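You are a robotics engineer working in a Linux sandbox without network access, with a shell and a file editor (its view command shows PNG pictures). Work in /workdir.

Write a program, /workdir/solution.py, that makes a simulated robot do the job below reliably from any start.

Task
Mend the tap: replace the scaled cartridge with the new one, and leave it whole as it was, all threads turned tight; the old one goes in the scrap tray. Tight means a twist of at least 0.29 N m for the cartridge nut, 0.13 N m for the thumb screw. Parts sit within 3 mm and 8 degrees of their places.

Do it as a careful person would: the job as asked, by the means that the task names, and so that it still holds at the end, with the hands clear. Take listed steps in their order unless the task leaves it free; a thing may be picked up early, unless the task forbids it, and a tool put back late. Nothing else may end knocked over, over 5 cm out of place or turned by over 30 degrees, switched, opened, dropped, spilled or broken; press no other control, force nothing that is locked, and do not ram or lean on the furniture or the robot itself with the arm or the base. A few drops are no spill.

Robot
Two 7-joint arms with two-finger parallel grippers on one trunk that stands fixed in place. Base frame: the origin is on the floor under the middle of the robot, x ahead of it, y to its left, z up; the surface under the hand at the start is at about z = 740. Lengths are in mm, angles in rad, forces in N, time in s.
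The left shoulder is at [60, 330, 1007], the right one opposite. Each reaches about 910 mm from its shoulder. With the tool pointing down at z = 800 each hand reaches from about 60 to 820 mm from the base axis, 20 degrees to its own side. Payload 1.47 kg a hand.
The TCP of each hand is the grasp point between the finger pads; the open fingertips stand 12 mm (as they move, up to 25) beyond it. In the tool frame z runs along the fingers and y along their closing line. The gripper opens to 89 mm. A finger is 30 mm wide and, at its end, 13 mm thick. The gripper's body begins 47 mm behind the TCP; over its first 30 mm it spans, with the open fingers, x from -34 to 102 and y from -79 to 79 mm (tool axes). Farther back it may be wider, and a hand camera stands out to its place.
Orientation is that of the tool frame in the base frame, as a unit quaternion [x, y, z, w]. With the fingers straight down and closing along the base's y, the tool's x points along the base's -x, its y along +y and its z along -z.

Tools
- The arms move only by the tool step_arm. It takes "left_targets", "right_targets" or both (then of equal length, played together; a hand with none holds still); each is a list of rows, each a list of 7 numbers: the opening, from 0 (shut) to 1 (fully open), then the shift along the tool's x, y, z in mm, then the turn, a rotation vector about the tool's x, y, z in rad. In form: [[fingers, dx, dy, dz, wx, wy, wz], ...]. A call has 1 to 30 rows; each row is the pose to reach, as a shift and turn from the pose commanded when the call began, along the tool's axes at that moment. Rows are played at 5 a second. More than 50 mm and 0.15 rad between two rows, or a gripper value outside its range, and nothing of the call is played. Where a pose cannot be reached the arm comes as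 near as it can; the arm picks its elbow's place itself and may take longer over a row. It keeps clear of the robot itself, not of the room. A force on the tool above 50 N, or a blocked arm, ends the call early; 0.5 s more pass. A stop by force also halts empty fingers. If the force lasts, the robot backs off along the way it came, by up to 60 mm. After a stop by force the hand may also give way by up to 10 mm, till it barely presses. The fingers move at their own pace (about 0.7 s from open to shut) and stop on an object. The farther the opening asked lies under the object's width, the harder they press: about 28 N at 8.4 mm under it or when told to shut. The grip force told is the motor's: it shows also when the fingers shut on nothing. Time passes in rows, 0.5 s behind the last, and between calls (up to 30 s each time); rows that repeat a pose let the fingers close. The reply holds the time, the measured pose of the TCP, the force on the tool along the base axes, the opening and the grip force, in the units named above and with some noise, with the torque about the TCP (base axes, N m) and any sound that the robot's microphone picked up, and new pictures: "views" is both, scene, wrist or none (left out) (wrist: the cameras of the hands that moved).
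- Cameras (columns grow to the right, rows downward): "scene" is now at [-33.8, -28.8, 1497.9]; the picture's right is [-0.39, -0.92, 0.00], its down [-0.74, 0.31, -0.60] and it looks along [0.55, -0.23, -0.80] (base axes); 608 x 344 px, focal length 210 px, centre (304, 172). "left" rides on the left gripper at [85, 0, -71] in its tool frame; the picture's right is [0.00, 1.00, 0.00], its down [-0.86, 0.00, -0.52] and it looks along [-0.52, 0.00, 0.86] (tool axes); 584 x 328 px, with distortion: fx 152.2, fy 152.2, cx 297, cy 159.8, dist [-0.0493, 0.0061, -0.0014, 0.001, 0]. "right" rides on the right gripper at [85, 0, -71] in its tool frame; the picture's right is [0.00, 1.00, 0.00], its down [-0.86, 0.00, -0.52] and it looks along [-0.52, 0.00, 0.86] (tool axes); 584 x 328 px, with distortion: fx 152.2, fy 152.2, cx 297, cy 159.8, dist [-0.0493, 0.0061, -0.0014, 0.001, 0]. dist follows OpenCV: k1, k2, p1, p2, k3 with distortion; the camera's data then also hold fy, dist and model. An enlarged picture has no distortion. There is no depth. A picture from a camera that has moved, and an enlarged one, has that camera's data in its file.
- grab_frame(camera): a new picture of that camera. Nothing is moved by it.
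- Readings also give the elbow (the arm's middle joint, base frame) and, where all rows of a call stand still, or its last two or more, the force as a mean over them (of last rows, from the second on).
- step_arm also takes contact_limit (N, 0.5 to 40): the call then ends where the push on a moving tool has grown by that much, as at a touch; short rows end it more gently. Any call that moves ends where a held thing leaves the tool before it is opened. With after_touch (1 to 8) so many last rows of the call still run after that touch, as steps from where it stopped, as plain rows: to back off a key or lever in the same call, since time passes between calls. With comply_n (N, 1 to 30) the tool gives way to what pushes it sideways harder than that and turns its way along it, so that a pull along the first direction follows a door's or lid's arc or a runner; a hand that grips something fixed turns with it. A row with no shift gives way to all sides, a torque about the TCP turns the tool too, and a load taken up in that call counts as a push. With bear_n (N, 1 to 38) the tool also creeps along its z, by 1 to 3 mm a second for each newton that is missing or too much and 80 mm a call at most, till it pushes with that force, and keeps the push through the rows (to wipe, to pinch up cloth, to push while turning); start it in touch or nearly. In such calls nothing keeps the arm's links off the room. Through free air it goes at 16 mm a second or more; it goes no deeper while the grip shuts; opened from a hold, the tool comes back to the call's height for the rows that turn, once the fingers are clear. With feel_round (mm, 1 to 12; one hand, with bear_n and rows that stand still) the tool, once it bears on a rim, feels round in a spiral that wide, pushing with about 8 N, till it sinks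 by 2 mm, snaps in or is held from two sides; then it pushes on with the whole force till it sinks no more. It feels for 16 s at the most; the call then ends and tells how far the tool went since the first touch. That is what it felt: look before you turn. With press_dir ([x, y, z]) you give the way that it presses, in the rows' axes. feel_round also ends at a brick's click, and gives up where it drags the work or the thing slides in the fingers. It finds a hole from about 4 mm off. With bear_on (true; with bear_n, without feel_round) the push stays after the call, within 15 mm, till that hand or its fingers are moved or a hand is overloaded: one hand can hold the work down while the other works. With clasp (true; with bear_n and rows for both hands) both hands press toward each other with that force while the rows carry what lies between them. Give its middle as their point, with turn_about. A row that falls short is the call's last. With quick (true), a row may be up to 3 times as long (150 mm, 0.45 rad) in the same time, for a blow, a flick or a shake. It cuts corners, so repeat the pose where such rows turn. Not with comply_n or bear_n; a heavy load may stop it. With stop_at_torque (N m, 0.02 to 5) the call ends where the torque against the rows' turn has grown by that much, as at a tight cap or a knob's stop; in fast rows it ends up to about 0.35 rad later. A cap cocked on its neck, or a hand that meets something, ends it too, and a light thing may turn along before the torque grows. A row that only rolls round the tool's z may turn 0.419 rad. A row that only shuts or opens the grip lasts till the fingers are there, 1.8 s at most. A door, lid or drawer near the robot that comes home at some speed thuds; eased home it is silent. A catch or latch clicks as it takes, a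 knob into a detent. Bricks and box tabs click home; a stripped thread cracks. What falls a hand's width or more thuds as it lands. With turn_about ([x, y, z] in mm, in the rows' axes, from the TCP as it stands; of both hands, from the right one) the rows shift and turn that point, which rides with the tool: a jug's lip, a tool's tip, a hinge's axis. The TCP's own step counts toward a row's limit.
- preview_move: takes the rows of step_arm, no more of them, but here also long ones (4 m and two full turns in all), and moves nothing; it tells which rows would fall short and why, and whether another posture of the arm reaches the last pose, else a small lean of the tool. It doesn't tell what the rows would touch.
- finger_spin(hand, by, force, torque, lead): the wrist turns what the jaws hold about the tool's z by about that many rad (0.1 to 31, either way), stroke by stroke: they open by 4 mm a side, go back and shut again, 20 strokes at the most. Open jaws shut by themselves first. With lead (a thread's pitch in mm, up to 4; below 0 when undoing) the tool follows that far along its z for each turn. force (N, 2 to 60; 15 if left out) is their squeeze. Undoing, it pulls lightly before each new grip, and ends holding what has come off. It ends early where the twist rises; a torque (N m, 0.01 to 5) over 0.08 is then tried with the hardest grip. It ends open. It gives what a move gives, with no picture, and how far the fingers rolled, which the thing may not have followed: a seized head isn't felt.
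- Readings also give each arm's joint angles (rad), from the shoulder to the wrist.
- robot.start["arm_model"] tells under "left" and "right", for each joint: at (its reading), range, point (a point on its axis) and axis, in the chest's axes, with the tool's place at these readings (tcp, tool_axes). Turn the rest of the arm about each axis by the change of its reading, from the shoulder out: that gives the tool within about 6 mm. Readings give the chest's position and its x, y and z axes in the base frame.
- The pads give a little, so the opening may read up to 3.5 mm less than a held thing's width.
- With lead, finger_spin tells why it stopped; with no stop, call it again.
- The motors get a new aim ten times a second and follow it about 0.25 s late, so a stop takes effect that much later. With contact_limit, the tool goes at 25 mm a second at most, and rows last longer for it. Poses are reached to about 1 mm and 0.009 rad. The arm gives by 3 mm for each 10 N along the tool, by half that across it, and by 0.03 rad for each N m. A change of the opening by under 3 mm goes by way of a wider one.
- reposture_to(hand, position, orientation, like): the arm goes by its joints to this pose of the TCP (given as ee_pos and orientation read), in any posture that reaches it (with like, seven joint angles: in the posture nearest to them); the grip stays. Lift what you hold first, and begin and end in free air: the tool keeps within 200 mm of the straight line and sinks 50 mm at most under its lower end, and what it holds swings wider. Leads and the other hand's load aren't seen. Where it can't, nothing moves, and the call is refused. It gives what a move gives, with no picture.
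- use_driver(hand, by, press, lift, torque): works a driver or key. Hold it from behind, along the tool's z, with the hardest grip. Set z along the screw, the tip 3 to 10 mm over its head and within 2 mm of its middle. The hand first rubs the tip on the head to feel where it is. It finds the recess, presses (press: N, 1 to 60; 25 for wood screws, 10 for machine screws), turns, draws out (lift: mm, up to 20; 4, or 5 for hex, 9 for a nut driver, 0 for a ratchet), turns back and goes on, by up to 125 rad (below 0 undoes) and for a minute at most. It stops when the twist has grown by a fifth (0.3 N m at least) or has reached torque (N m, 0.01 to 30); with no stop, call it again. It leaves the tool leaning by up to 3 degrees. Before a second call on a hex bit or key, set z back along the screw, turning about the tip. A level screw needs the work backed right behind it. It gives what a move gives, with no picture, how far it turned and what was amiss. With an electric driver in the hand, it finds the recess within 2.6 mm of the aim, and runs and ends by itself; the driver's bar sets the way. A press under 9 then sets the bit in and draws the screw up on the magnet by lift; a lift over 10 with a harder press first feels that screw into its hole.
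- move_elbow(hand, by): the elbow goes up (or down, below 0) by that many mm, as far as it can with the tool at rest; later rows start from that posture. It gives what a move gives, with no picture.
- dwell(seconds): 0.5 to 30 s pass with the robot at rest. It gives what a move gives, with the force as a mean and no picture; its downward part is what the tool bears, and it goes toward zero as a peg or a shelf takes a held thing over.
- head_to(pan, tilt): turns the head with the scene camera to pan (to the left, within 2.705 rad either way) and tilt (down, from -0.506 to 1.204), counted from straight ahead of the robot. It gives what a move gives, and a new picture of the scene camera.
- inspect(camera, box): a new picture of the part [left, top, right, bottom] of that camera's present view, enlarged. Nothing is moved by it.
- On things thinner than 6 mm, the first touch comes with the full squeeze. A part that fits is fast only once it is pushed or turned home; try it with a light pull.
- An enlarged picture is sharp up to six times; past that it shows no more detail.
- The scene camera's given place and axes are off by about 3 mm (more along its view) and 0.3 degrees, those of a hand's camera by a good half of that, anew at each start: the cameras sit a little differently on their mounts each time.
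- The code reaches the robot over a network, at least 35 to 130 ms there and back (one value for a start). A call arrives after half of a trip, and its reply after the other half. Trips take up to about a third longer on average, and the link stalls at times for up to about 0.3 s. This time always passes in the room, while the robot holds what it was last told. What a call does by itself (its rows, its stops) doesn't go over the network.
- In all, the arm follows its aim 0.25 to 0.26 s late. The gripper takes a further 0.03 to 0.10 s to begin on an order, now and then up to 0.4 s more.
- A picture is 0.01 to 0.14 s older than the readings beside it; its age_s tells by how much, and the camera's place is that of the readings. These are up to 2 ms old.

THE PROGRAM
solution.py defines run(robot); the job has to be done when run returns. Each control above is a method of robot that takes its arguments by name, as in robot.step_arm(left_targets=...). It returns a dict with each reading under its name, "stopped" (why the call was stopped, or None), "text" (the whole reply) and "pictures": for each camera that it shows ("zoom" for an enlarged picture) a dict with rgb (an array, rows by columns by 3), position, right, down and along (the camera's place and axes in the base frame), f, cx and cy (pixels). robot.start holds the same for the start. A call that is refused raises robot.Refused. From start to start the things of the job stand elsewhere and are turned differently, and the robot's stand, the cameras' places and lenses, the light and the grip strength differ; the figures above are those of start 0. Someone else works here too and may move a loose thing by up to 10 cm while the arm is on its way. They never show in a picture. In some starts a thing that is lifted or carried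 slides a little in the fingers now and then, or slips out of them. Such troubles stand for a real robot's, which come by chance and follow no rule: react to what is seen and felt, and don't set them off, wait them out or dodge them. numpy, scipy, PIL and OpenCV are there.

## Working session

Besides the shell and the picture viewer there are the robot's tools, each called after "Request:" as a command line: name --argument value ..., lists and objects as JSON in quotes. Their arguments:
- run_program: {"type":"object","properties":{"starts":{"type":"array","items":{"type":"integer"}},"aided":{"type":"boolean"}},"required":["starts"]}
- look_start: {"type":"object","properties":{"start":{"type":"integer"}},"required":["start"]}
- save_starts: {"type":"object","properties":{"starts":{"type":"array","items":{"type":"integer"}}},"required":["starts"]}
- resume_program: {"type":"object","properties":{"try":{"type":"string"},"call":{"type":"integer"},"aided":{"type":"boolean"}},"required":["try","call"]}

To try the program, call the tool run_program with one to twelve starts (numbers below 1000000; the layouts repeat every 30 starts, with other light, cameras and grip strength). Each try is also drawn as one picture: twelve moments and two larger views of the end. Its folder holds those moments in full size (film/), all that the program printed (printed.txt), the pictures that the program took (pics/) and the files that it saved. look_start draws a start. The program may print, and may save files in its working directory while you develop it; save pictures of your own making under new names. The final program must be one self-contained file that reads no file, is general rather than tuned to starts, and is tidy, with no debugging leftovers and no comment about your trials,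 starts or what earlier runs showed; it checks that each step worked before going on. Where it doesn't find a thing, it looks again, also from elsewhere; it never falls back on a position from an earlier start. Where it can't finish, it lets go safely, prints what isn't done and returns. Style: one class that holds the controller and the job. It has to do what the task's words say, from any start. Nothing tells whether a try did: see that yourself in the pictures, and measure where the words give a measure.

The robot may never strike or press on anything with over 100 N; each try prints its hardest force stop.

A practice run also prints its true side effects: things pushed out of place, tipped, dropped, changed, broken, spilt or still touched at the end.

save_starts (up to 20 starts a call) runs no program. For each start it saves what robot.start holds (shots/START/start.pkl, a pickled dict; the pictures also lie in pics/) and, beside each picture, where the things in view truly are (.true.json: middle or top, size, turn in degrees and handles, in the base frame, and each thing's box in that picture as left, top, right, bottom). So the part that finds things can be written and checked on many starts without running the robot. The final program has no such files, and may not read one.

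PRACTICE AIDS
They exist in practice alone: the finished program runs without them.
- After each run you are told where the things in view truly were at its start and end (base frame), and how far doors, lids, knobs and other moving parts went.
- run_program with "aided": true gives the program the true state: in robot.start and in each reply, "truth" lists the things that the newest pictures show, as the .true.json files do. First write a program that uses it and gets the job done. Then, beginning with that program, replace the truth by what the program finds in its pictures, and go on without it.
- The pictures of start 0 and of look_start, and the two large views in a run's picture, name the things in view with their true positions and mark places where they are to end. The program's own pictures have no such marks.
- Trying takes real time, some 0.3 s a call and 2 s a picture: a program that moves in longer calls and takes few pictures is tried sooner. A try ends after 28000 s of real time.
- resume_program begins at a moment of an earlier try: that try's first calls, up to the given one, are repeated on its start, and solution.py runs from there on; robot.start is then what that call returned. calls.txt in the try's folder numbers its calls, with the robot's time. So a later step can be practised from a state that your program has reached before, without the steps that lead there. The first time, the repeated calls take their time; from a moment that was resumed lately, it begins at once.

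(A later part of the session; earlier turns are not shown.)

```bash
cd /workdir && wc -l src/*.py dev/*.py dev/*.sh && cat dev/build.sh && cat src/10_head.py src/20_shapes.py
```

```text
   126 src/10_head.py
   168 src/20_shapes.py
   302 src/30_vision.py
   957 src/40_job.py
    99 dev/a1.py
    96 dev/base.py
    33 dev/cal0.py
    24 dev/cal1.py
    19 dev/drop.py
    13 dev/e1.py
    21 dev/e2.py
    14 dev/e3.py
    13 dev/e4.py
    42 dev/e5.py
     7 dev/e6.py
    31 dev/e7.py
    26 dev/e8.py
     8 dev/ed.py
    27 dev/fit.py
    15 dev/geo.py
     8 dev/hough.py
    25 dev/lab.py
    14 dev/mont.py
    15 dev/off.py
    34 dev/p1.py
     6 dev/sum.py
     7 dev/t1.py
    36 dev/t2.py
    16 dev/t3.py
    23 dev/t4.py
    10 dev/t5.py
     5 dev/t6.py
    27 dev/t7.py
    82 dev/trace.py
    10 dev/tw.py
     5 dev/build.sh
     3 dev/lg.sh
  2367 total
#!/bin/bash
# build.sh [final | experiment files...]
cd /workdir
if [ "$1" = final ]; then cat src/*.py > solution.py; else cat src/*.py dev/trace.py "$@" > solution.py; fi
python3 -c "import ast;ast.parse(open('solution.py').read())" && wc -l solution.py
"""Replace the cartridge of a mixer tap, with two arms and their hand cameras.

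Lengths are in mm and angles in rad. A pose is a pair (origin, axes). Each thing has its origin in
the middle of its underside, z up its axis and x toward its key, arm or spout. A stance is a pose of
the hand as six numbers: position, tilt about the base's x and y, and a yaw that counts whole turns.
"""
from contextlib import suppress
from functools import lru_cache
from types import SimpleNamespace

import cv2
import numpy as np
from scipy.optimize import least_squares
from scipy.spatial.transform import Rotation

PI = np.pi
UP = np.array([0.0, 0.0, 1.0])
FINGERS_DOWN = np.diag([-1.0, 1.0, -1.0])
FULL_OPENING = 88.7


# ---------------------------------------------------------------- geometry

def turn(vector):
    return Rotation.from_rotvec(vector).as_matrix()


def turn_y(angle):
    return turn([0, angle, 0])


def turn_z(angle):
    return turn([0, 0, angle])


def turn_of(axes):
    return Rotation.from_matrix(axes).as_rotvec()


def wrap(angle):
    return (angle + PI) % (2 * PI) - PI


def at(point, z):
    return np.array([point[0], point[1], z], float)


def level(angle):
    return np.array([np.cos(angle), np.sin(angle), 0.0])


def bearing(vector):
    return float(np.arctan2(vector[1], vector[0]))


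def apart(a, b):
    """The distance of two points as seen from above."""
    return float(np.hypot(a[0] - b[0], a[1] - b[1]))


def place(pose, points):
    return np.asarray(points, float) @ pose[1].T + pose[0]


def local(pose, points):
    return (np.asarray(points, float) - pose[0]) @ pose[1]


def chain(outer, inner):
    return place(outer, inner[0]), outer[1] @ inner[1]


def inverse(pose):
    return -pose[0] @ pose[1], pose[1].T


def raised(pose, height):
    return pose[0] + UP * height, pose[1]


def spun(pose, angle):
    return pose[0], pose[1] @ turn_z(angle)


def lean(pose):
    """The angle between a thing's axis and the vertical."""
    return float(np.arccos(np.clip(pose[1][2, 2], -1, 1)))


def tilt_to(direction):
    """The least turn that takes the vertical to a direction."""
    axis = np.cross(UP, direction)
    return axis / max(np.linalg.norm(axis), 1e-9) * np.arccos(np.clip(direction[2], -1, 1))


def righted(pose):
    return pose[0], turn(-tilt_to(pose[1][:, 2])) @ pose[1]


def pose_of(stance):
    return stance[:3].copy(), turn(at(stance[3:5], 0)) @ turn_z(stance[5]) @ FINGERS_DOWN


def stance_of(pose, near_yaw):
    tilt = tilt_to(-pose[1][:, 2])
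    yaw = bearing(-(turn(-tilt) @ pose[1])[:, 0])
    return np.array([*pose[0], *tilt[:2], near_yaw + wrap(yaw - near_yaw)])


def between(start, end, stride):
    """Stances from one to another within the limits of a row; a long way begins and ends gently."""
    change = end - start
    shift, tilt = np.linalg.norm(change[:3]), np.linalg.norm(change[3:5])
    count = max(shift / stride, tilt / 0.1, 1.0)
    rolling = apart(start, end) < 0.01 and tilt < 1e-4 and shift < 6
    count = int(np.ceil(max(count, abs(change[5]) / 0.41 if rolling else np.hypot(tilt, change[5]) / 0.14)))
    steps = np.r_[0.5, np.ones(max(count - 1, 1)), 0.5, 0.2] if shift > 25 and stride > 10 else np.ones(count)
    return [start + change * share for share in np.cumsum(steps) / steps.sum()]


def tip_depth(opening):
    """How far the fingertips stand beyond the TCP."""
    return float(np.interp(opening, [0, 11, 22, 31, 40, 49, 58, 71, FULL_OPENING],
                           [24.5, 25.3, 25.2, 24.9, 24.2, 23.2, 21.6, 18.5, 12.3]))


# ---------------------------------------------------------------- shapes

def grid_on(low, high, spacing):
    """Points on the faces of a block."""
    lines = [np.linspace(a, b, max(2, int(np.ceil((b - a) / spacing)) + 1)) for a, b in zip(low, high)]
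    points = np.stack(np.meshgrid(*lines), -1).reshape(-1, 3)
    return points[np.any(np.isclose(points, low) | np.isclose(points, high), axis=1)]


def circle(radius, z, spacing, least):
    angles = np.linspace(0, 2 * PI, max(least, int(2 * PI * radius / spacing)), endpoint=False)
    return np.array([level(angle) * radius + UP * z for angle in angles])


def shape(drums=(), blocks=(), rings=(), lines=(), spots=(), spacing=1.5, footprint=None):
    """Sample the edges and the coloured surfaces of a thing.

    drums: (radius, low, high, colour), about the axis; blocks: (low corner, high corner, colour);
    rings: (x, y, z, radius); lines: (from, to); spots: (radius, z, colour), on level faces;
    footprint: a block that has the green mat about it.
    """
    points, tangents, patches = [], [], []
    for x, y, z, radius in rings:
        ring = circle(radius, 0, spacing, 12)
        points += list(ring + [x, y, z])
        tangents += list(np.cross(UP, ring) / radius)
    for start, end in np.array(lines, float).reshape(-1, 2, 3):
        length = np.linalg.norm(end - start)
        count = max(2, int(length / spacing))
        points += [start + (end - start) * (i + 0.5) / count for i in range(count)]
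        tangents += [(end - start) / length] * count
    for radius, low, high, colour in drums:
        heights = np.linspace(low, high, max(3, int((high - low) / 4) + 2))[1:-1]
        patches += [(circle(radius, z, 4, 8), colour) for z in heights]
    for low, high, colour in blocks:
        faces = grid_on(low, high, min(3 * spacing, np.sort(np.subtract(high, low))[1] / 3))
        patches.append((faces[np.sum(np.isclose(faces, low) | np.isclose(faces, high), axis=1) == 1], colour))
    patches += [(circle(radius, z, 4, 8), colour) for radius, z, colour in spots]
    skin = [(point, colour) for patch, colour in patches if colour for point in patch]
    points, surround = np.array(points), np.zeros((0, 3))
    if footprint:
        surround = grid_on(at(footprint[0], 0) - [9, 9, 1], at(footprint[1], 0) + [9, 9, 1], 12)
        surround = surround[(surround[:, 2] > 0) & np.any(np.abs(surround - np.clip(surround, *footprint)) > 8, axis=1)] - UP
    middle = (points.min(0) + points.max(0)) / 2
    return SimpleNamespace(
        drums=[drum[:3] for drum in drums], blocks=[block[:2] for block in blocks], spacing=spacing,
        points=points, tangents=np.array(tangents), middle=middle, size=np.linalg.norm(points - middle, axis=1).max(),
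        skin=np.array([point for point, _ in skin]).reshape(-1, 3), colours=np.array([colour for _, colour in skin]),
        surround=surround)


def rims(*pairs):
    return [(0, 0, z, radius) for radius, z in pairs]


def outline(low, high, z):
    corners = [(low[0], low[1], z), (high[0], low[1], z), (high[0], high[1], z), (low[0], high[1], z)]
    return [(corners[i - 1], corners[i]) for i in range(4)]


def frame(low, high):
    uprights = [((x, y, low[2]), (x, y, high[2])) for x in (low[0], high[0]) for y in (low[1], high[1])]
    return outline(low, high, low[2]) + outline(low, high, high[2]) + uprights


STEM = (-4.4, -4.4, 51.0), (4.4, 4.4, 66.0)
KEY = (17.0, -2.5, 18.0), (19.8, 2.5, 33.0)
LEVER_ARM = (19.0, -8.4, 9.0), (87.0, 8.4, 15.7)
LEVER_HOLE = (-4.8, -4.8), (4.8, 4.8)
PLATE = (-44.6, -69.6, 0.0), (74.5, 69.6, 15.0)
BOLTS = np.array([(x, y, 18.3) for x in (-31.4, 60.7) for y in (-56.0, 56.0)])
BOARD = (-110.0, -85.0, 0.0), (110.0, 85.0, 13.0)
TRAY = (-58.5, -48.5, 0.0), (58.5, 48.5, 30.0)
LEAFLET = (-3.0, -210.0, 0.0), (0.0, 210.0, 297.0)
LEAFLET_LEAN = 0.47
SOCKET_ON_BOARD = np.array([72.0, -37.6, 14.0])
SCREW_IN_SOCKET = 2.0


def cartridge(body, trim):
    return shape(drums=[(17.0, 0.0, 7.0, trim), (17.0, 7.0, 37.3, body), (12.0, 37.3, 51.0, body)],
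                 blocks=[(*STEM, trim), (*KEY, None)], lines=frame(*STEM),
                 rings=rims((17.0, 0.5), (17.0, 7.0), (16.8, 37.2), (12.0, 37.3), (11.7, 50.8), (2.6, 66.0)),
                 spots=[(14.5, 37.3, body), (9.0, 51.0, body)])


def tray():
    (x0, y0, _), (x1, y1, top) = TRAY
    walls = [((x0, y0, 0), (x1, y1, 4)), ((x0, y0, 0), (x0 + 2, y1, top)), ((x1 - 2, y0, 0), (x1, y1, top)),
             ((x0, y0, 0), (x1, y0 + 2, top)), ((x0, y1 - 2, 0), (x1, y1, top))]
    return shape(blocks=[(*wall, "red") for wall in walls], lines=outline(*TRAY, top) + outline(*TRAY, 0),
                 spacing=4.0)


SHAPES = {
    "screw": shape(drums=[(2.5, 0.0, 13.3, None), (11.0, 13.3, 23.0, "dark"), (9.5, 23.0, 25.0, None)],
                   rings=rims((2.5, 0.0), (11.0, 13.4), (11.0, 22.9), (7.0, 25.0)),
                   spots=[(4.0, 25.0, "pale"), (8.5, 25.0, "dark"), (7.0, 13.3, "dark")], spacing=1.0),
    "lever": shape(drums=[(20.9, 0.0, 14.1, None), (18.5, 14.1, 17.0, None)], blocks=[(*LEVER_ARM, "metal")],
                   rings=rims((20.9, 0.0), (20.9, 14.1), (18.5, 17.0)) + [(33.9, y, 15.8, 2.0) for y in (-4.0, 4.0)],
                   lines=outline(*LEVER_HOLE, 17.0) + outline(*LEVER_HOLE, 0.0) + frame(*LEVER_ARM),
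                   spots=[(14.0, 17.0, "metal"), (14.0, 0.0, "metal")]),
    "dome": shape(drums=[(25.0, 0.0, 29.6, None), (20.3, 29.6, 34.2, None), (13.0, 34.2, 35.6, None)],
                  rings=rims((25.0, 0.0), (23.3, 0.0), (25.0, 29.6), (20.3, 34.2), (12.8, 35.6)),
                  spots=[(16.5, 35.2, "metal")]),
    "nut": shape(drums=[(22.7, 0.0, 21.0, None), (21.7, 21.0, 22.0, None)],
                 rings=rims((22.7, 0.2), (20.0, 0.0), (22.7, 21.0), (21.7, 22.0), (12.6, 22.0)),
                 spots=[(15.5, 22.0, "brass"), (19.0, 22.0, "brass")]),
    "new": cartridge("blue", "pale"),
    "old": cartridge("brass", "brass"),
    "socket": shape(drums=[(6.2, 0.0, 14.6, None)], rings=rims((6.2, 0.0), (6.2, 14.6), (3.2, 14.6)), spacing=0.7),
    "board": shape(blocks=[(*BOARD, "wood")], lines=frame(*BOARD), spacing=6.0, footprint=BOARD),
    "tray": tray(),
    "leaflet": shape(blocks=[(*LEAFLET, "pale")], lines=frame(*LEAFLET), spacing=10.0),
    "body": shape(drums=[(25.0, 15.0, 88.0, None), (20.0, 88.0, 101.0, None)],
                  blocks=[(*PLATE, "metal"), ((0, -13, 35), (115, 13, 90), None)],
                  rings=[(*bolt, 5.6) for bolt in BOLTS], lines=frame(*PLATE), spacing=2.5, footprint=PLATE),
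}
STEM_SHAPE = shape(blocks=[(*STEM, None)], lines=frame(*STEM), spacing=0.7)
KEY_SHAPE = shape(blocks=[(*KEY, "pale")], lines=frame(*KEY), spacing=0.7)


def distance_to(solid, points):
    """How far points, in the thing's axes, lie outside it; below 0 within."""
    gaps = [np.stack([np.hypot(points[:, 0], points[:, 1]) - radius,
                      np.maximum(low - points[:, 2], points[:, 2] - high)], 1) for radius, low, high in solid.drums]
    gaps += [np.maximum(np.subtract(low, points), np.subtract(points, high)) for low, high in solid.blocks]
    return np.min([np.linalg.norm(np.maximum(gap, 0), axis=1) + np.minimum(gap.max(1), 0) for gap in gaps], axis=0)


def finger_blocks(opening):
    """The fingers and their links as blocks in tool axes."""
    half, tip, blocks = opening / 2, tip_depth(opening), []
    for near, far, low, high in ((half, half + 14, tip - 45, tip), (half + 2, half + 22, tip - 45, tip - 14),
                                 (half + 2, half + 34, -75, tip - 32)):
        blocks += [((-15, near, low), (15, far, high)), ((-15, -far, low), (15, -near, high))]
    return blocks


@lru_cache(maxsize=None)
def hand_points(opening):
    """Points on the fingers, the gripper's body, the camera and the wrist, in tool axes."""
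    bulk = [((-34, -45, -100), (34, 45, -47)), ((0, -35, -110), (102, 35, -50)), ((-48, -48, -250), (48, 48, -100))]
    return np.concatenate([grid_on(*block, 7.5) for block in finger_blocks(opening)]
                          + [grid_on(*block, 16) for block in bulk])


def resting(name, point, axes):
    """The pose of a thing, turned to these axes, that rests on a level surface with its middle over a point."""
    solid = SHAPES[name]
    return at(point - axes[:, 2] * solid.middle[2], point[2] - (solid.points @ axes[2]).min()), axes


def ways_to_rest(name, point):
    """A thing's poses at a point: standing, lying and upside down, each turned all ways."""
    around = np.arange(0, 2 * PI, PI / 10)
    leans = {"screw": [(0, [0]), (1.1, around), (PI / 2, around), (PI, [0])],
             "lever": [(0.1, np.arange(0, 2 * PI, PI / 20)), (PI, np.arange(0, 2 * PI, PI / 20))],
             "dome": [(0, [0]), (PI / 2, around), (PI, [0])], "nut": [(0, [0]), (PI / 2, around), (PI, [0])],
             "new": [(0, [0, PI / 4]), (PI / 2, around)], "old": [(0, [0, PI / 4]), (PI / 2, around)],
             "board": [(0, np.arange(0, PI, 0.1))], "tray": [(0, np.arange(0, PI, 0.1))]}[name]
    return [resting(name, point, turn_z(yaw) @ turn_y(slant)) for slant, yaws in leans for yaw in yaws]


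def middle_of(name, pose):
    return place(pose, UP * SHAPES[name].middle[2])
```

```bash
cd /workdir && cat src/30_vision.py
```

```text
# ---------------------------------------------------------------- seeing

def lens_of(picture):
    return SimpleNamespace(focal=float(picture["f"]), centre=np.array([picture["cx"], picture["cy"]], float),
                           dist=picture.get("dist"), size=np.array(picture["rgb"].shape[1::-1]))


def camera_axes(picture):
    return np.array([picture["right"], picture["down"], picture["along"]], float).T


def make_view(picture, tool, opening, mount):
    view = lens_of(picture)
    view.picture, view.tool, view.opening, view.maps = picture, tool, opening, {}
    view.tone = cv2.GaussianBlur(np.sqrt(picture["rgb"].astype(np.float32) / 255 + 0.01), (0, 0), 0.8)
    remount(view, mount)
    return view


def remount(view, mount):
    """Set the view's camera by its mount: its place on the tool, and the turn by which its given axes are off."""
    view.camera = place(view.tool, mount[:3]), turn(view.tool[1] @ mount[3:]) @ camera_axes(view.picture)


def project(view, points):
    inner = local(view.camera, points)
    flat = inner[..., :2] / np.maximum(inner[..., 2:], 1.0)
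    if view.dist is not None:
        k1, k2, p1, p2 = view.dist[:4]
        x, y = np.clip(flat[..., 0], -3, 3), np.clip(flat[..., 1], -3, 3)
        square = x * x + y * y
        radial = 1 + k1 * square + k2 * square ** 2
        flat = np.stack([x * radial + 2 * p1 * x * y + p2 * (square + 2 * x * x),
                         y * radial + 2 * p2 * x * y + p1 * (square + 2 * y * y)], -1)
    return flat * view.focal + view.centre


def pixel_size(view, point):
    return float(max(local(view.camera, point)[2], 20.0) / view.focal)


def inside(view, pixels, margin=2):
    return np.all((pixels >= margin) & (pixels < view.size - 1 - margin), axis=-1)


def lookup(image, pixels):
    grid = pixels.reshape(len(pixels), -1, 2).astype(np.float32)
    found = cv2.remap(image, grid, None, cv2.INTER_LINEAR, borderMode=cv2.BORDER_REPLICATE)
    return found.reshape(pixels.shape[:-1] + image.shape[2:])


def hidden(points, eye, drums, blocks, shrink=0.35):
    """Which points a solid hides from the eye."""
    rays = eye - points
    rays[np.abs(rays) < 1e-9] = 1e-9
    result = np.zeros(len(points), bool)
    for radius, low, high in drums:
        a = np.sum(rays[:, :2] ** 2, 1)
        b = np.sum(rays[:, :2] * points[:, :2], 1)
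        root = b * b - a * (np.sum(points[:, :2] ** 2, 1) - (radius - shrink) ** 2)
        span = np.sqrt(np.maximum(root, 0))
        ends = np.sort((np.array([low + shrink, high - shrink]) - points[:, 2:]) / rays[:, 2:], 1)
        first, last = np.maximum((-b - span) / a, ends[:, 0]), np.minimum((-b + span) / a, ends[:, 1])
        result |= (root > 0) & (np.maximum(first, 0) < np.minimum(last, 1))
    for low, high in blocks:
        one, other = (np.add(low, shrink) - points) / rays, (np.subtract(high, shrink) - points) / rays
        first, last = np.minimum(one, other).max(1), np.maximum(one, other).min(1)
        result |= np.maximum(first, 0) < np.minimum(last, 1)
    return result


def unhidden(points, eye, things):
    """Which points none of the things, (shape, pose) pairs, hides from the eye."""
    seen = np.ones(len(points), bool)
    for solid, pose in things:
        seen &= ~hidden(local(pose, points), local(pose, eye), solid.drums, solid.blocks)
    return seen


def in_sight(view, points, things=()):
    """Which points are in the picture and behind neither the gripper nor any of the things."""
    eye, gripper = view.camera[0], finger_blocks(view.opening) + [((-34, -45, -200), (45, 45, -47))]
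    return (inside(view, project(view, points)) & (local(view.camera, points)[:, 2] > 10) & unhidden(points, eye, things)
            & ~hidden(local(view.tool, points), local(view.tool, eye), (), gripper, -0.8))


def contour(view, solid, pose, others=()):
    """The edge points of a thing that the view shows, in the thing's axes, with their normals in the picture."""
    points, tangents = [solid.points], [solid.tangents]
    eye = local(pose, view.camera[0])
    for radius, low, high in solid.drums:
        if high - low >= 5 and np.hypot(*eye[:2]) > radius:
            heights = np.arange(low + solid.spacing / 2, high, solid.spacing)
            for side in (-1, 1):
                foot = level(bearing(eye) + side * np.arccos(radius / np.hypot(*eye[:2]))) * radius
                points.append(foot + heights[:, None] * UP)
                tangents.append(np.tile(UP, (len(heights), 1)))
    points, tangents = np.concatenate(points), np.concatenate(tangents)
    along = project(view, place(pose, points + tangents * 0.5)) - project(view, place(pose, points))
    length = np.linalg.norm(along, axis=1)
    seen = in_sight(view, place(pose, points), [(solid, pose), *others])
    seen &= length > 0.12 / pixel_size(view, pose[0])
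    return points[seen], along[seen][:, ::-1] * [-1, 1] / length[seen, None]


def nearest_edges(view, pixels, normals, reach):
    """Search along each normal; gives the offset of the likeliest edge in pixels and its strength (0 to 1)."""
    steps = np.arange(-np.ceil(reach) - 1.5, np.ceil(reach) + 1.6, 0.5)
    line = pixels[:, None] + normals[:, None] * steps[:, None]
    aside = normals[:, None, ::-1] * [1.2, -1.2]
    profile = (lookup(view.tone, line) + lookup(view.tone, line + aside) + lookup(view.tone, line - aside)) / 3
    slope = np.linalg.norm(profile[:, 2:] - profile[:, :-2], axis=2)
    before, middle, after, steps = slope[:, :-2], slope[:, 1:-1], slope[:, 2:], steps[2:-2]
    strength = np.where((middle >= before) & (middle > after), middle ** 2 / (middle ** 2 + 0.025 ** 2), 0)
    best = np.argmax(strength * np.exp(-0.5 * (steps / (0.6 * reach)) ** 2), axis=1)
    chosen = np.arange(len(best)), best
    curve = np.minimum(before[chosen] - 2 * middle[chosen] + after[chosen], -1e-6)
    return steps[best] + np.clip(0.25 * (before[chosen] - after[chosen]) / curve, -0.25, 0.25), strength[chosen]


def colour_map(view, colour):
    """How well each pixel fits a colour, from 0 to 1."""
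    if colour not in view.maps:
        rgb = cv2.GaussianBlur(view.picture["rgb"].astype(np.float32) / 255, (0, 0), 1.0)
        hue, saturation, value = cv2.split(cv2.cvtColor(rgb, cv2.COLOR_RGB2HSV))

        def band(x, *corners):
            return np.interp(x, corners, [0, 1, 1, 0]).astype(np.float32)

        green = band(hue, 70, 90, 170, 185) * band(saturation, 0.07, 0.12, 0.38, 0.48) * band(value, 0.06, 0.12, 2, 3)
        pale = band(saturation, -1, 0, 0.25, 0.4) * (1 - green)
        view.maps.update(
            green=green, metal=pale, pale=pale * band(value, 0.12, 0.25, 2, 3),
            blue=band(hue, 200, 212, 240, 255) * band(saturation, 0.32, 0.52, 2, 3),
            brass=band(hue, 12, 24, 65, 85) * band(saturation, 0.15, 0.27, 2, 3),
            wood=band(hue, 15, 25, 70, 85) * band(saturation, 0.03, 0.1, 0.6, 0.7) * band(value, 0.4, 0.55, 2, 3),
            red=band((hue + 180) % 360, 160, 170, 190, 198) * band(saturation, 0.45, 0.6, 2, 3),
            dark=band(value, -1, 0, 0.2, 0.34) * (1 - 0.7 * green))
    return view.maps[colour]


def edge_maps(view, spread):
    """For eight directions of the normal: how clear an edge lies within spread pixels."""
    if spread not in view.maps:
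        tone = cv2.GaussianBlur(view.tone, (0, 0), 0.3 + 0.25 * spread)
        dx, dy = cv2.Sobel(tone, -1, 1, 0, scale=0.125), cv2.Sobel(tone, -1, 0, 1, scale=0.125)
        xx, xy, yy = (dx * dx).sum(2), (dx * dy).sum(2), (dy * dy).sum(2)
        clear = (xx + yy) / (xx + yy + (0.022 / (1 + 0.15 * spread)) ** 2)
        disc = cv2.getStructuringElement(cv2.MORPH_ELLIPSE, (spread // 2 * 2 + 1,) * 2)
        maps = []
        for a in np.arange(8) * PI / 8:
            share = (xx * np.cos(a) ** 2 + xy * np.sin(2 * a) + yy * np.sin(a) ** 2) / (xx + yy + 1e-9)
            maps.append(cv2.dilate((clear * share ** 4).astype(np.float32), disc))
        view.maps[spread] = np.array(maps) - 0.5 * np.mean(maps, 0)
    return view.maps[spread]


def likeness(view, solid, pose, shifts, spread, others=(), most=160):
    """How well the picture shows the thing at each shift of the pose: (by its edges, by its colours)."""
    def mean_at(images, layers, points):
        pixels = project(view, points[None] + shifts[:, None])
        seen = inside(view, pixels)
        index = np.where(seen[..., None], np.rint(pixels), 0).astype(int)
        return (images[layers, index[..., 1], index[..., 0]] * seen).sum(1) / max(len(points), 12)

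    points, normals = contour(view, solid, pose, others)
    some = slice(None, None, len(points) // most + 1)
    directions = np.rint(np.arctan2(normals[some, 1], normals[some, 0]) / (PI / 8)).astype(int) % 8
    by_edges = mean_at(edge_maps(view, spread), directions, place(pose, points[some]))
    seen = np.flatnonzero(in_sight(view, place(pose, solid.skin), [(solid, pose), *others]))
    seen = seen[::len(seen) // (most // 2) + 1]
    if len(seen) < 4:
        return by_edges, np.full(len(shifts), 0.5)
    names, layers = np.unique(solid.colours[seen], return_inverse=True)
    by_colours = mean_at(np.array([colour_map(view, n) for n in names]), layers, place(pose, solid.skin[seen]))
    if len(solid.surround):
        around = place(pose, solid.surround)
        around = around[unhidden(around, view.camera[0], [(solid, pose), *others])]
        by_colours *= np.minimum(1.3 * mean_at(colour_map(view, "green")[None], 0, around), 1) ** 2
    return by_edges, by_colours


def sweep(view, solid, poses, shifts, others=(), count=3):
    """The likeliest few of the poses, each tried at all shifts."""
    step = np.sort(np.linalg.norm(shifts - shifts[0], axis=1))[1] if len(shifts) > 1 else 1.0
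    spread = int(np.clip(step / pixel_size(view, poses[0][0]), 1, 9))
    ranked = []
    for pose in poses:
        by_edges, by_colours = likeness(view, solid, pose, shifts, spread, others)
        score = by_edges + 0.35 * by_colours
        for _ in range(count):
            best = np.argmax(score)
            ranked.append((score[best], (pose[0] + shifts[best], pose[1])))
            score[np.linalg.norm(shifts - shifts[best], axis=1) < 3.1 * step] = -1
    return [pose for _, pose in sorted(ranked, key=lambda entry: -entry[0])[:count]]


def level_grid(xs, ys, z=0.0):
    return np.stack(np.meshgrid(xs, ys, [z]), -1)[:, :, 0].astype(float)


def level_shifts(reach, step):
    line = np.arange(-(reach // step), reach // step + 1) * step
    shifts = level_grid(line, line).reshape(-1, 3)
    return shifts[np.linalg.norm(shifts, axis=1) <= reach + 1e-6]


def edge_equations(view, solid, pose, reach, others=()):
    """For each edge point: where it is, how its pixel follows a shift of it, how far off it is, and its weight."""
    points, normals = contour(view, solid, pose, others)
    if not len(points):
        return np.zeros((0, 3)), np.zeros((0, 3)), np.zeros(0), np.zeros(0)
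    points = place(pose, points)
    pixels = project(view, points)
    reach = max(reach / pixel_size(view, pose[0]), 1.5)
    offsets, strength = nearest_edges(view, pixels, normals, reach)
    slopes = np.stack([np.sum((project(view, points + 0.1 * axis) - pixels) * normals, 1) * 10 for axis in np.eye(3)], 1)
    return points, slopes, offsets, strength / (1 + (offsets / (0.35 * reach)) ** 2) ** 2


def refine(views, solid, pose, freedom, others=(), axes=np.eye(3), reaches=(3, 2, 2, 1.2, 1.2, 0.8, 0.8)):
    """Draw a pose onto the edges. freedom: how far it may well shift along, and turn about, each of the axes.

    Gives the pose and a score from 0 to 1: the share of its edges that is there, less what its colours lack.
    """
    pivot, gone = solid.points.mean(0), np.zeros(6)
    stiffness = np.diag(1 / np.maximum(np.array(freedom, float), 1e-4) ** 2)
    for reach in reaches:
        centre = place(pose, pivot)
        normal, pull = stiffness.copy(), -stiffness @ gone
        for view in views:
            points, slopes, offsets, weights = edge_equations(view, solid, pose, reach, others)
            rows = np.hstack([slopes @ axes, np.cross(points - centre, slopes) @ axes])
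            normal += 0.25 * (rows.T * weights) @ rows
            pull += 0.25 * (rows.T * weights) @ offsets
        step = np.linalg.solve(normal, pull)
        gone += step
        turned = turn(axes @ step[3:]) @ pose[1]
        pose = centre + axes @ step[:3] - turned @ pivot, turned
    scores = []
    for view in views:
        weights = edge_equations(view, solid, pose, max(1.6, 3 * pixel_size(view, pose[0])), others)[3]
        by_colours = likeness(view, solid, pose, np.zeros((1, 3)), 1, others)[1][0]
        scores.append(weights.sum() / max(len(weights), 40) * min(1.0, 0.4 + 0.8 * by_colours))
    return pose, float(np.mean(scores))


def spot(views, solid, poses, shifts, freedom, others=(), axes=np.eye(3), count=3):
    """The best fit, with its score, among the poses and their shifts."""
    reach = max(3.0, 3 * pixel_size(views[0], poses[0][0]))
    reaches = reach * np.array([1, 0.7, 0.7, 0.4, 0.4, 0.27, 0.27])
    return max((refine(views, solid, pose, freedom, others, axes, reaches)
                for pose in sweep(views[0], solid, poses, shifts, others, count)), key=lambda fit: fit[1])


def spot_standing(view, solid, poses, shifts, others=(), count=3):
    """The best fit of a large thing on the table: a coarse sweep, then a fine one about each of its likeliest poses."""
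    return max((spot([view], solid, [(origin, turn_z(angle) @ axes) for angle in np.arange(-2, 3) * 0.04],
                     level_shifts(12, 2), (10, 10, 0, 0, 0, 0.2), others, count=2)
                for origin, axes in sweep(view, solid, poses, shifts, others, count)), key=lambda fit: fit[1])


def turn_to_key(views, pose, others):
    """Spin a cartridge's pose to its square stem and then to its key; the score tells how clear the key is."""
    others = [(SHAPES["new"], spun(pose, PI + bearing(local(pose, views[-1].camera[0])))), *others]
    poses = [spun(pose, angle) for angle in np.arange(0, PI / 2, 0.08)]
    stem = spot(views[::-1], STEM_SHAPE, poses, np.zeros((1, 3)), (0.4, 0.4, 0.2, 0, 0, 0.1), others, count=4)[0]
    fits = []
    for quarter in range(4):
        turned = spun((pose[0], stem[1]), quarter * PI / 2)
        score = max(refine([view], KEY_SHAPE, turned, (0.5, 0.5, 0.5, 0, 0, 0), others, reaches=(1.5, 1))[1]
                    for view in views)
        fits.append((turned, score))
    return max(fits, key=lambda fit: fit[1])


def seen_from_above(view, image, grid):
    """An image of the view laid onto a level grid of points; zero where the view doesn't show them."""
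    seen = in_sight(view, grid.reshape(-1, 3)).reshape(grid.shape[:2] + (1,) * (image.ndim - 2))
    return lookup(image, project(view, grid)) * seen


def changes(view, earlier, grid):
    """How much a view differs from an earlier one from the same place, from 0 to 1, on a level grid."""
    now, then = (seen_from_above(each, each.tone, grid) for each in (view, earlier))
    both = (now[..., 0] > 0) & (then[..., 0] > 0)
    gain = np.median(then[both] / now[both], axis=0)
    return np.clip(np.linalg.norm(now * gain - then, axis=2) * both / 0.15 - 0.35, 0, 1).astype(np.float32)


def peaks(weights, grid, size, count):
    """The points of the grid about which the weights gather in patches of about that radius."""
    cells = size / apart(grid[0, 0], grid[0, 1])
    heap = cv2.GaussianBlur(weights, (0, 0), 0.5 * cells) - 0.8 * cv2.GaussianBlur(weights, (0, 0), 1.5 * cells)
    found = []
    while len(found) < count and heap.max() > 0.06:
        row, column = np.unravel_index(np.argmax(heap), heap.shape)
        found.append(grid[row, column])
        cv2.circle(heap, (int(column), int(row)), int(1.4 * cells), 0, -1)
    return found
```

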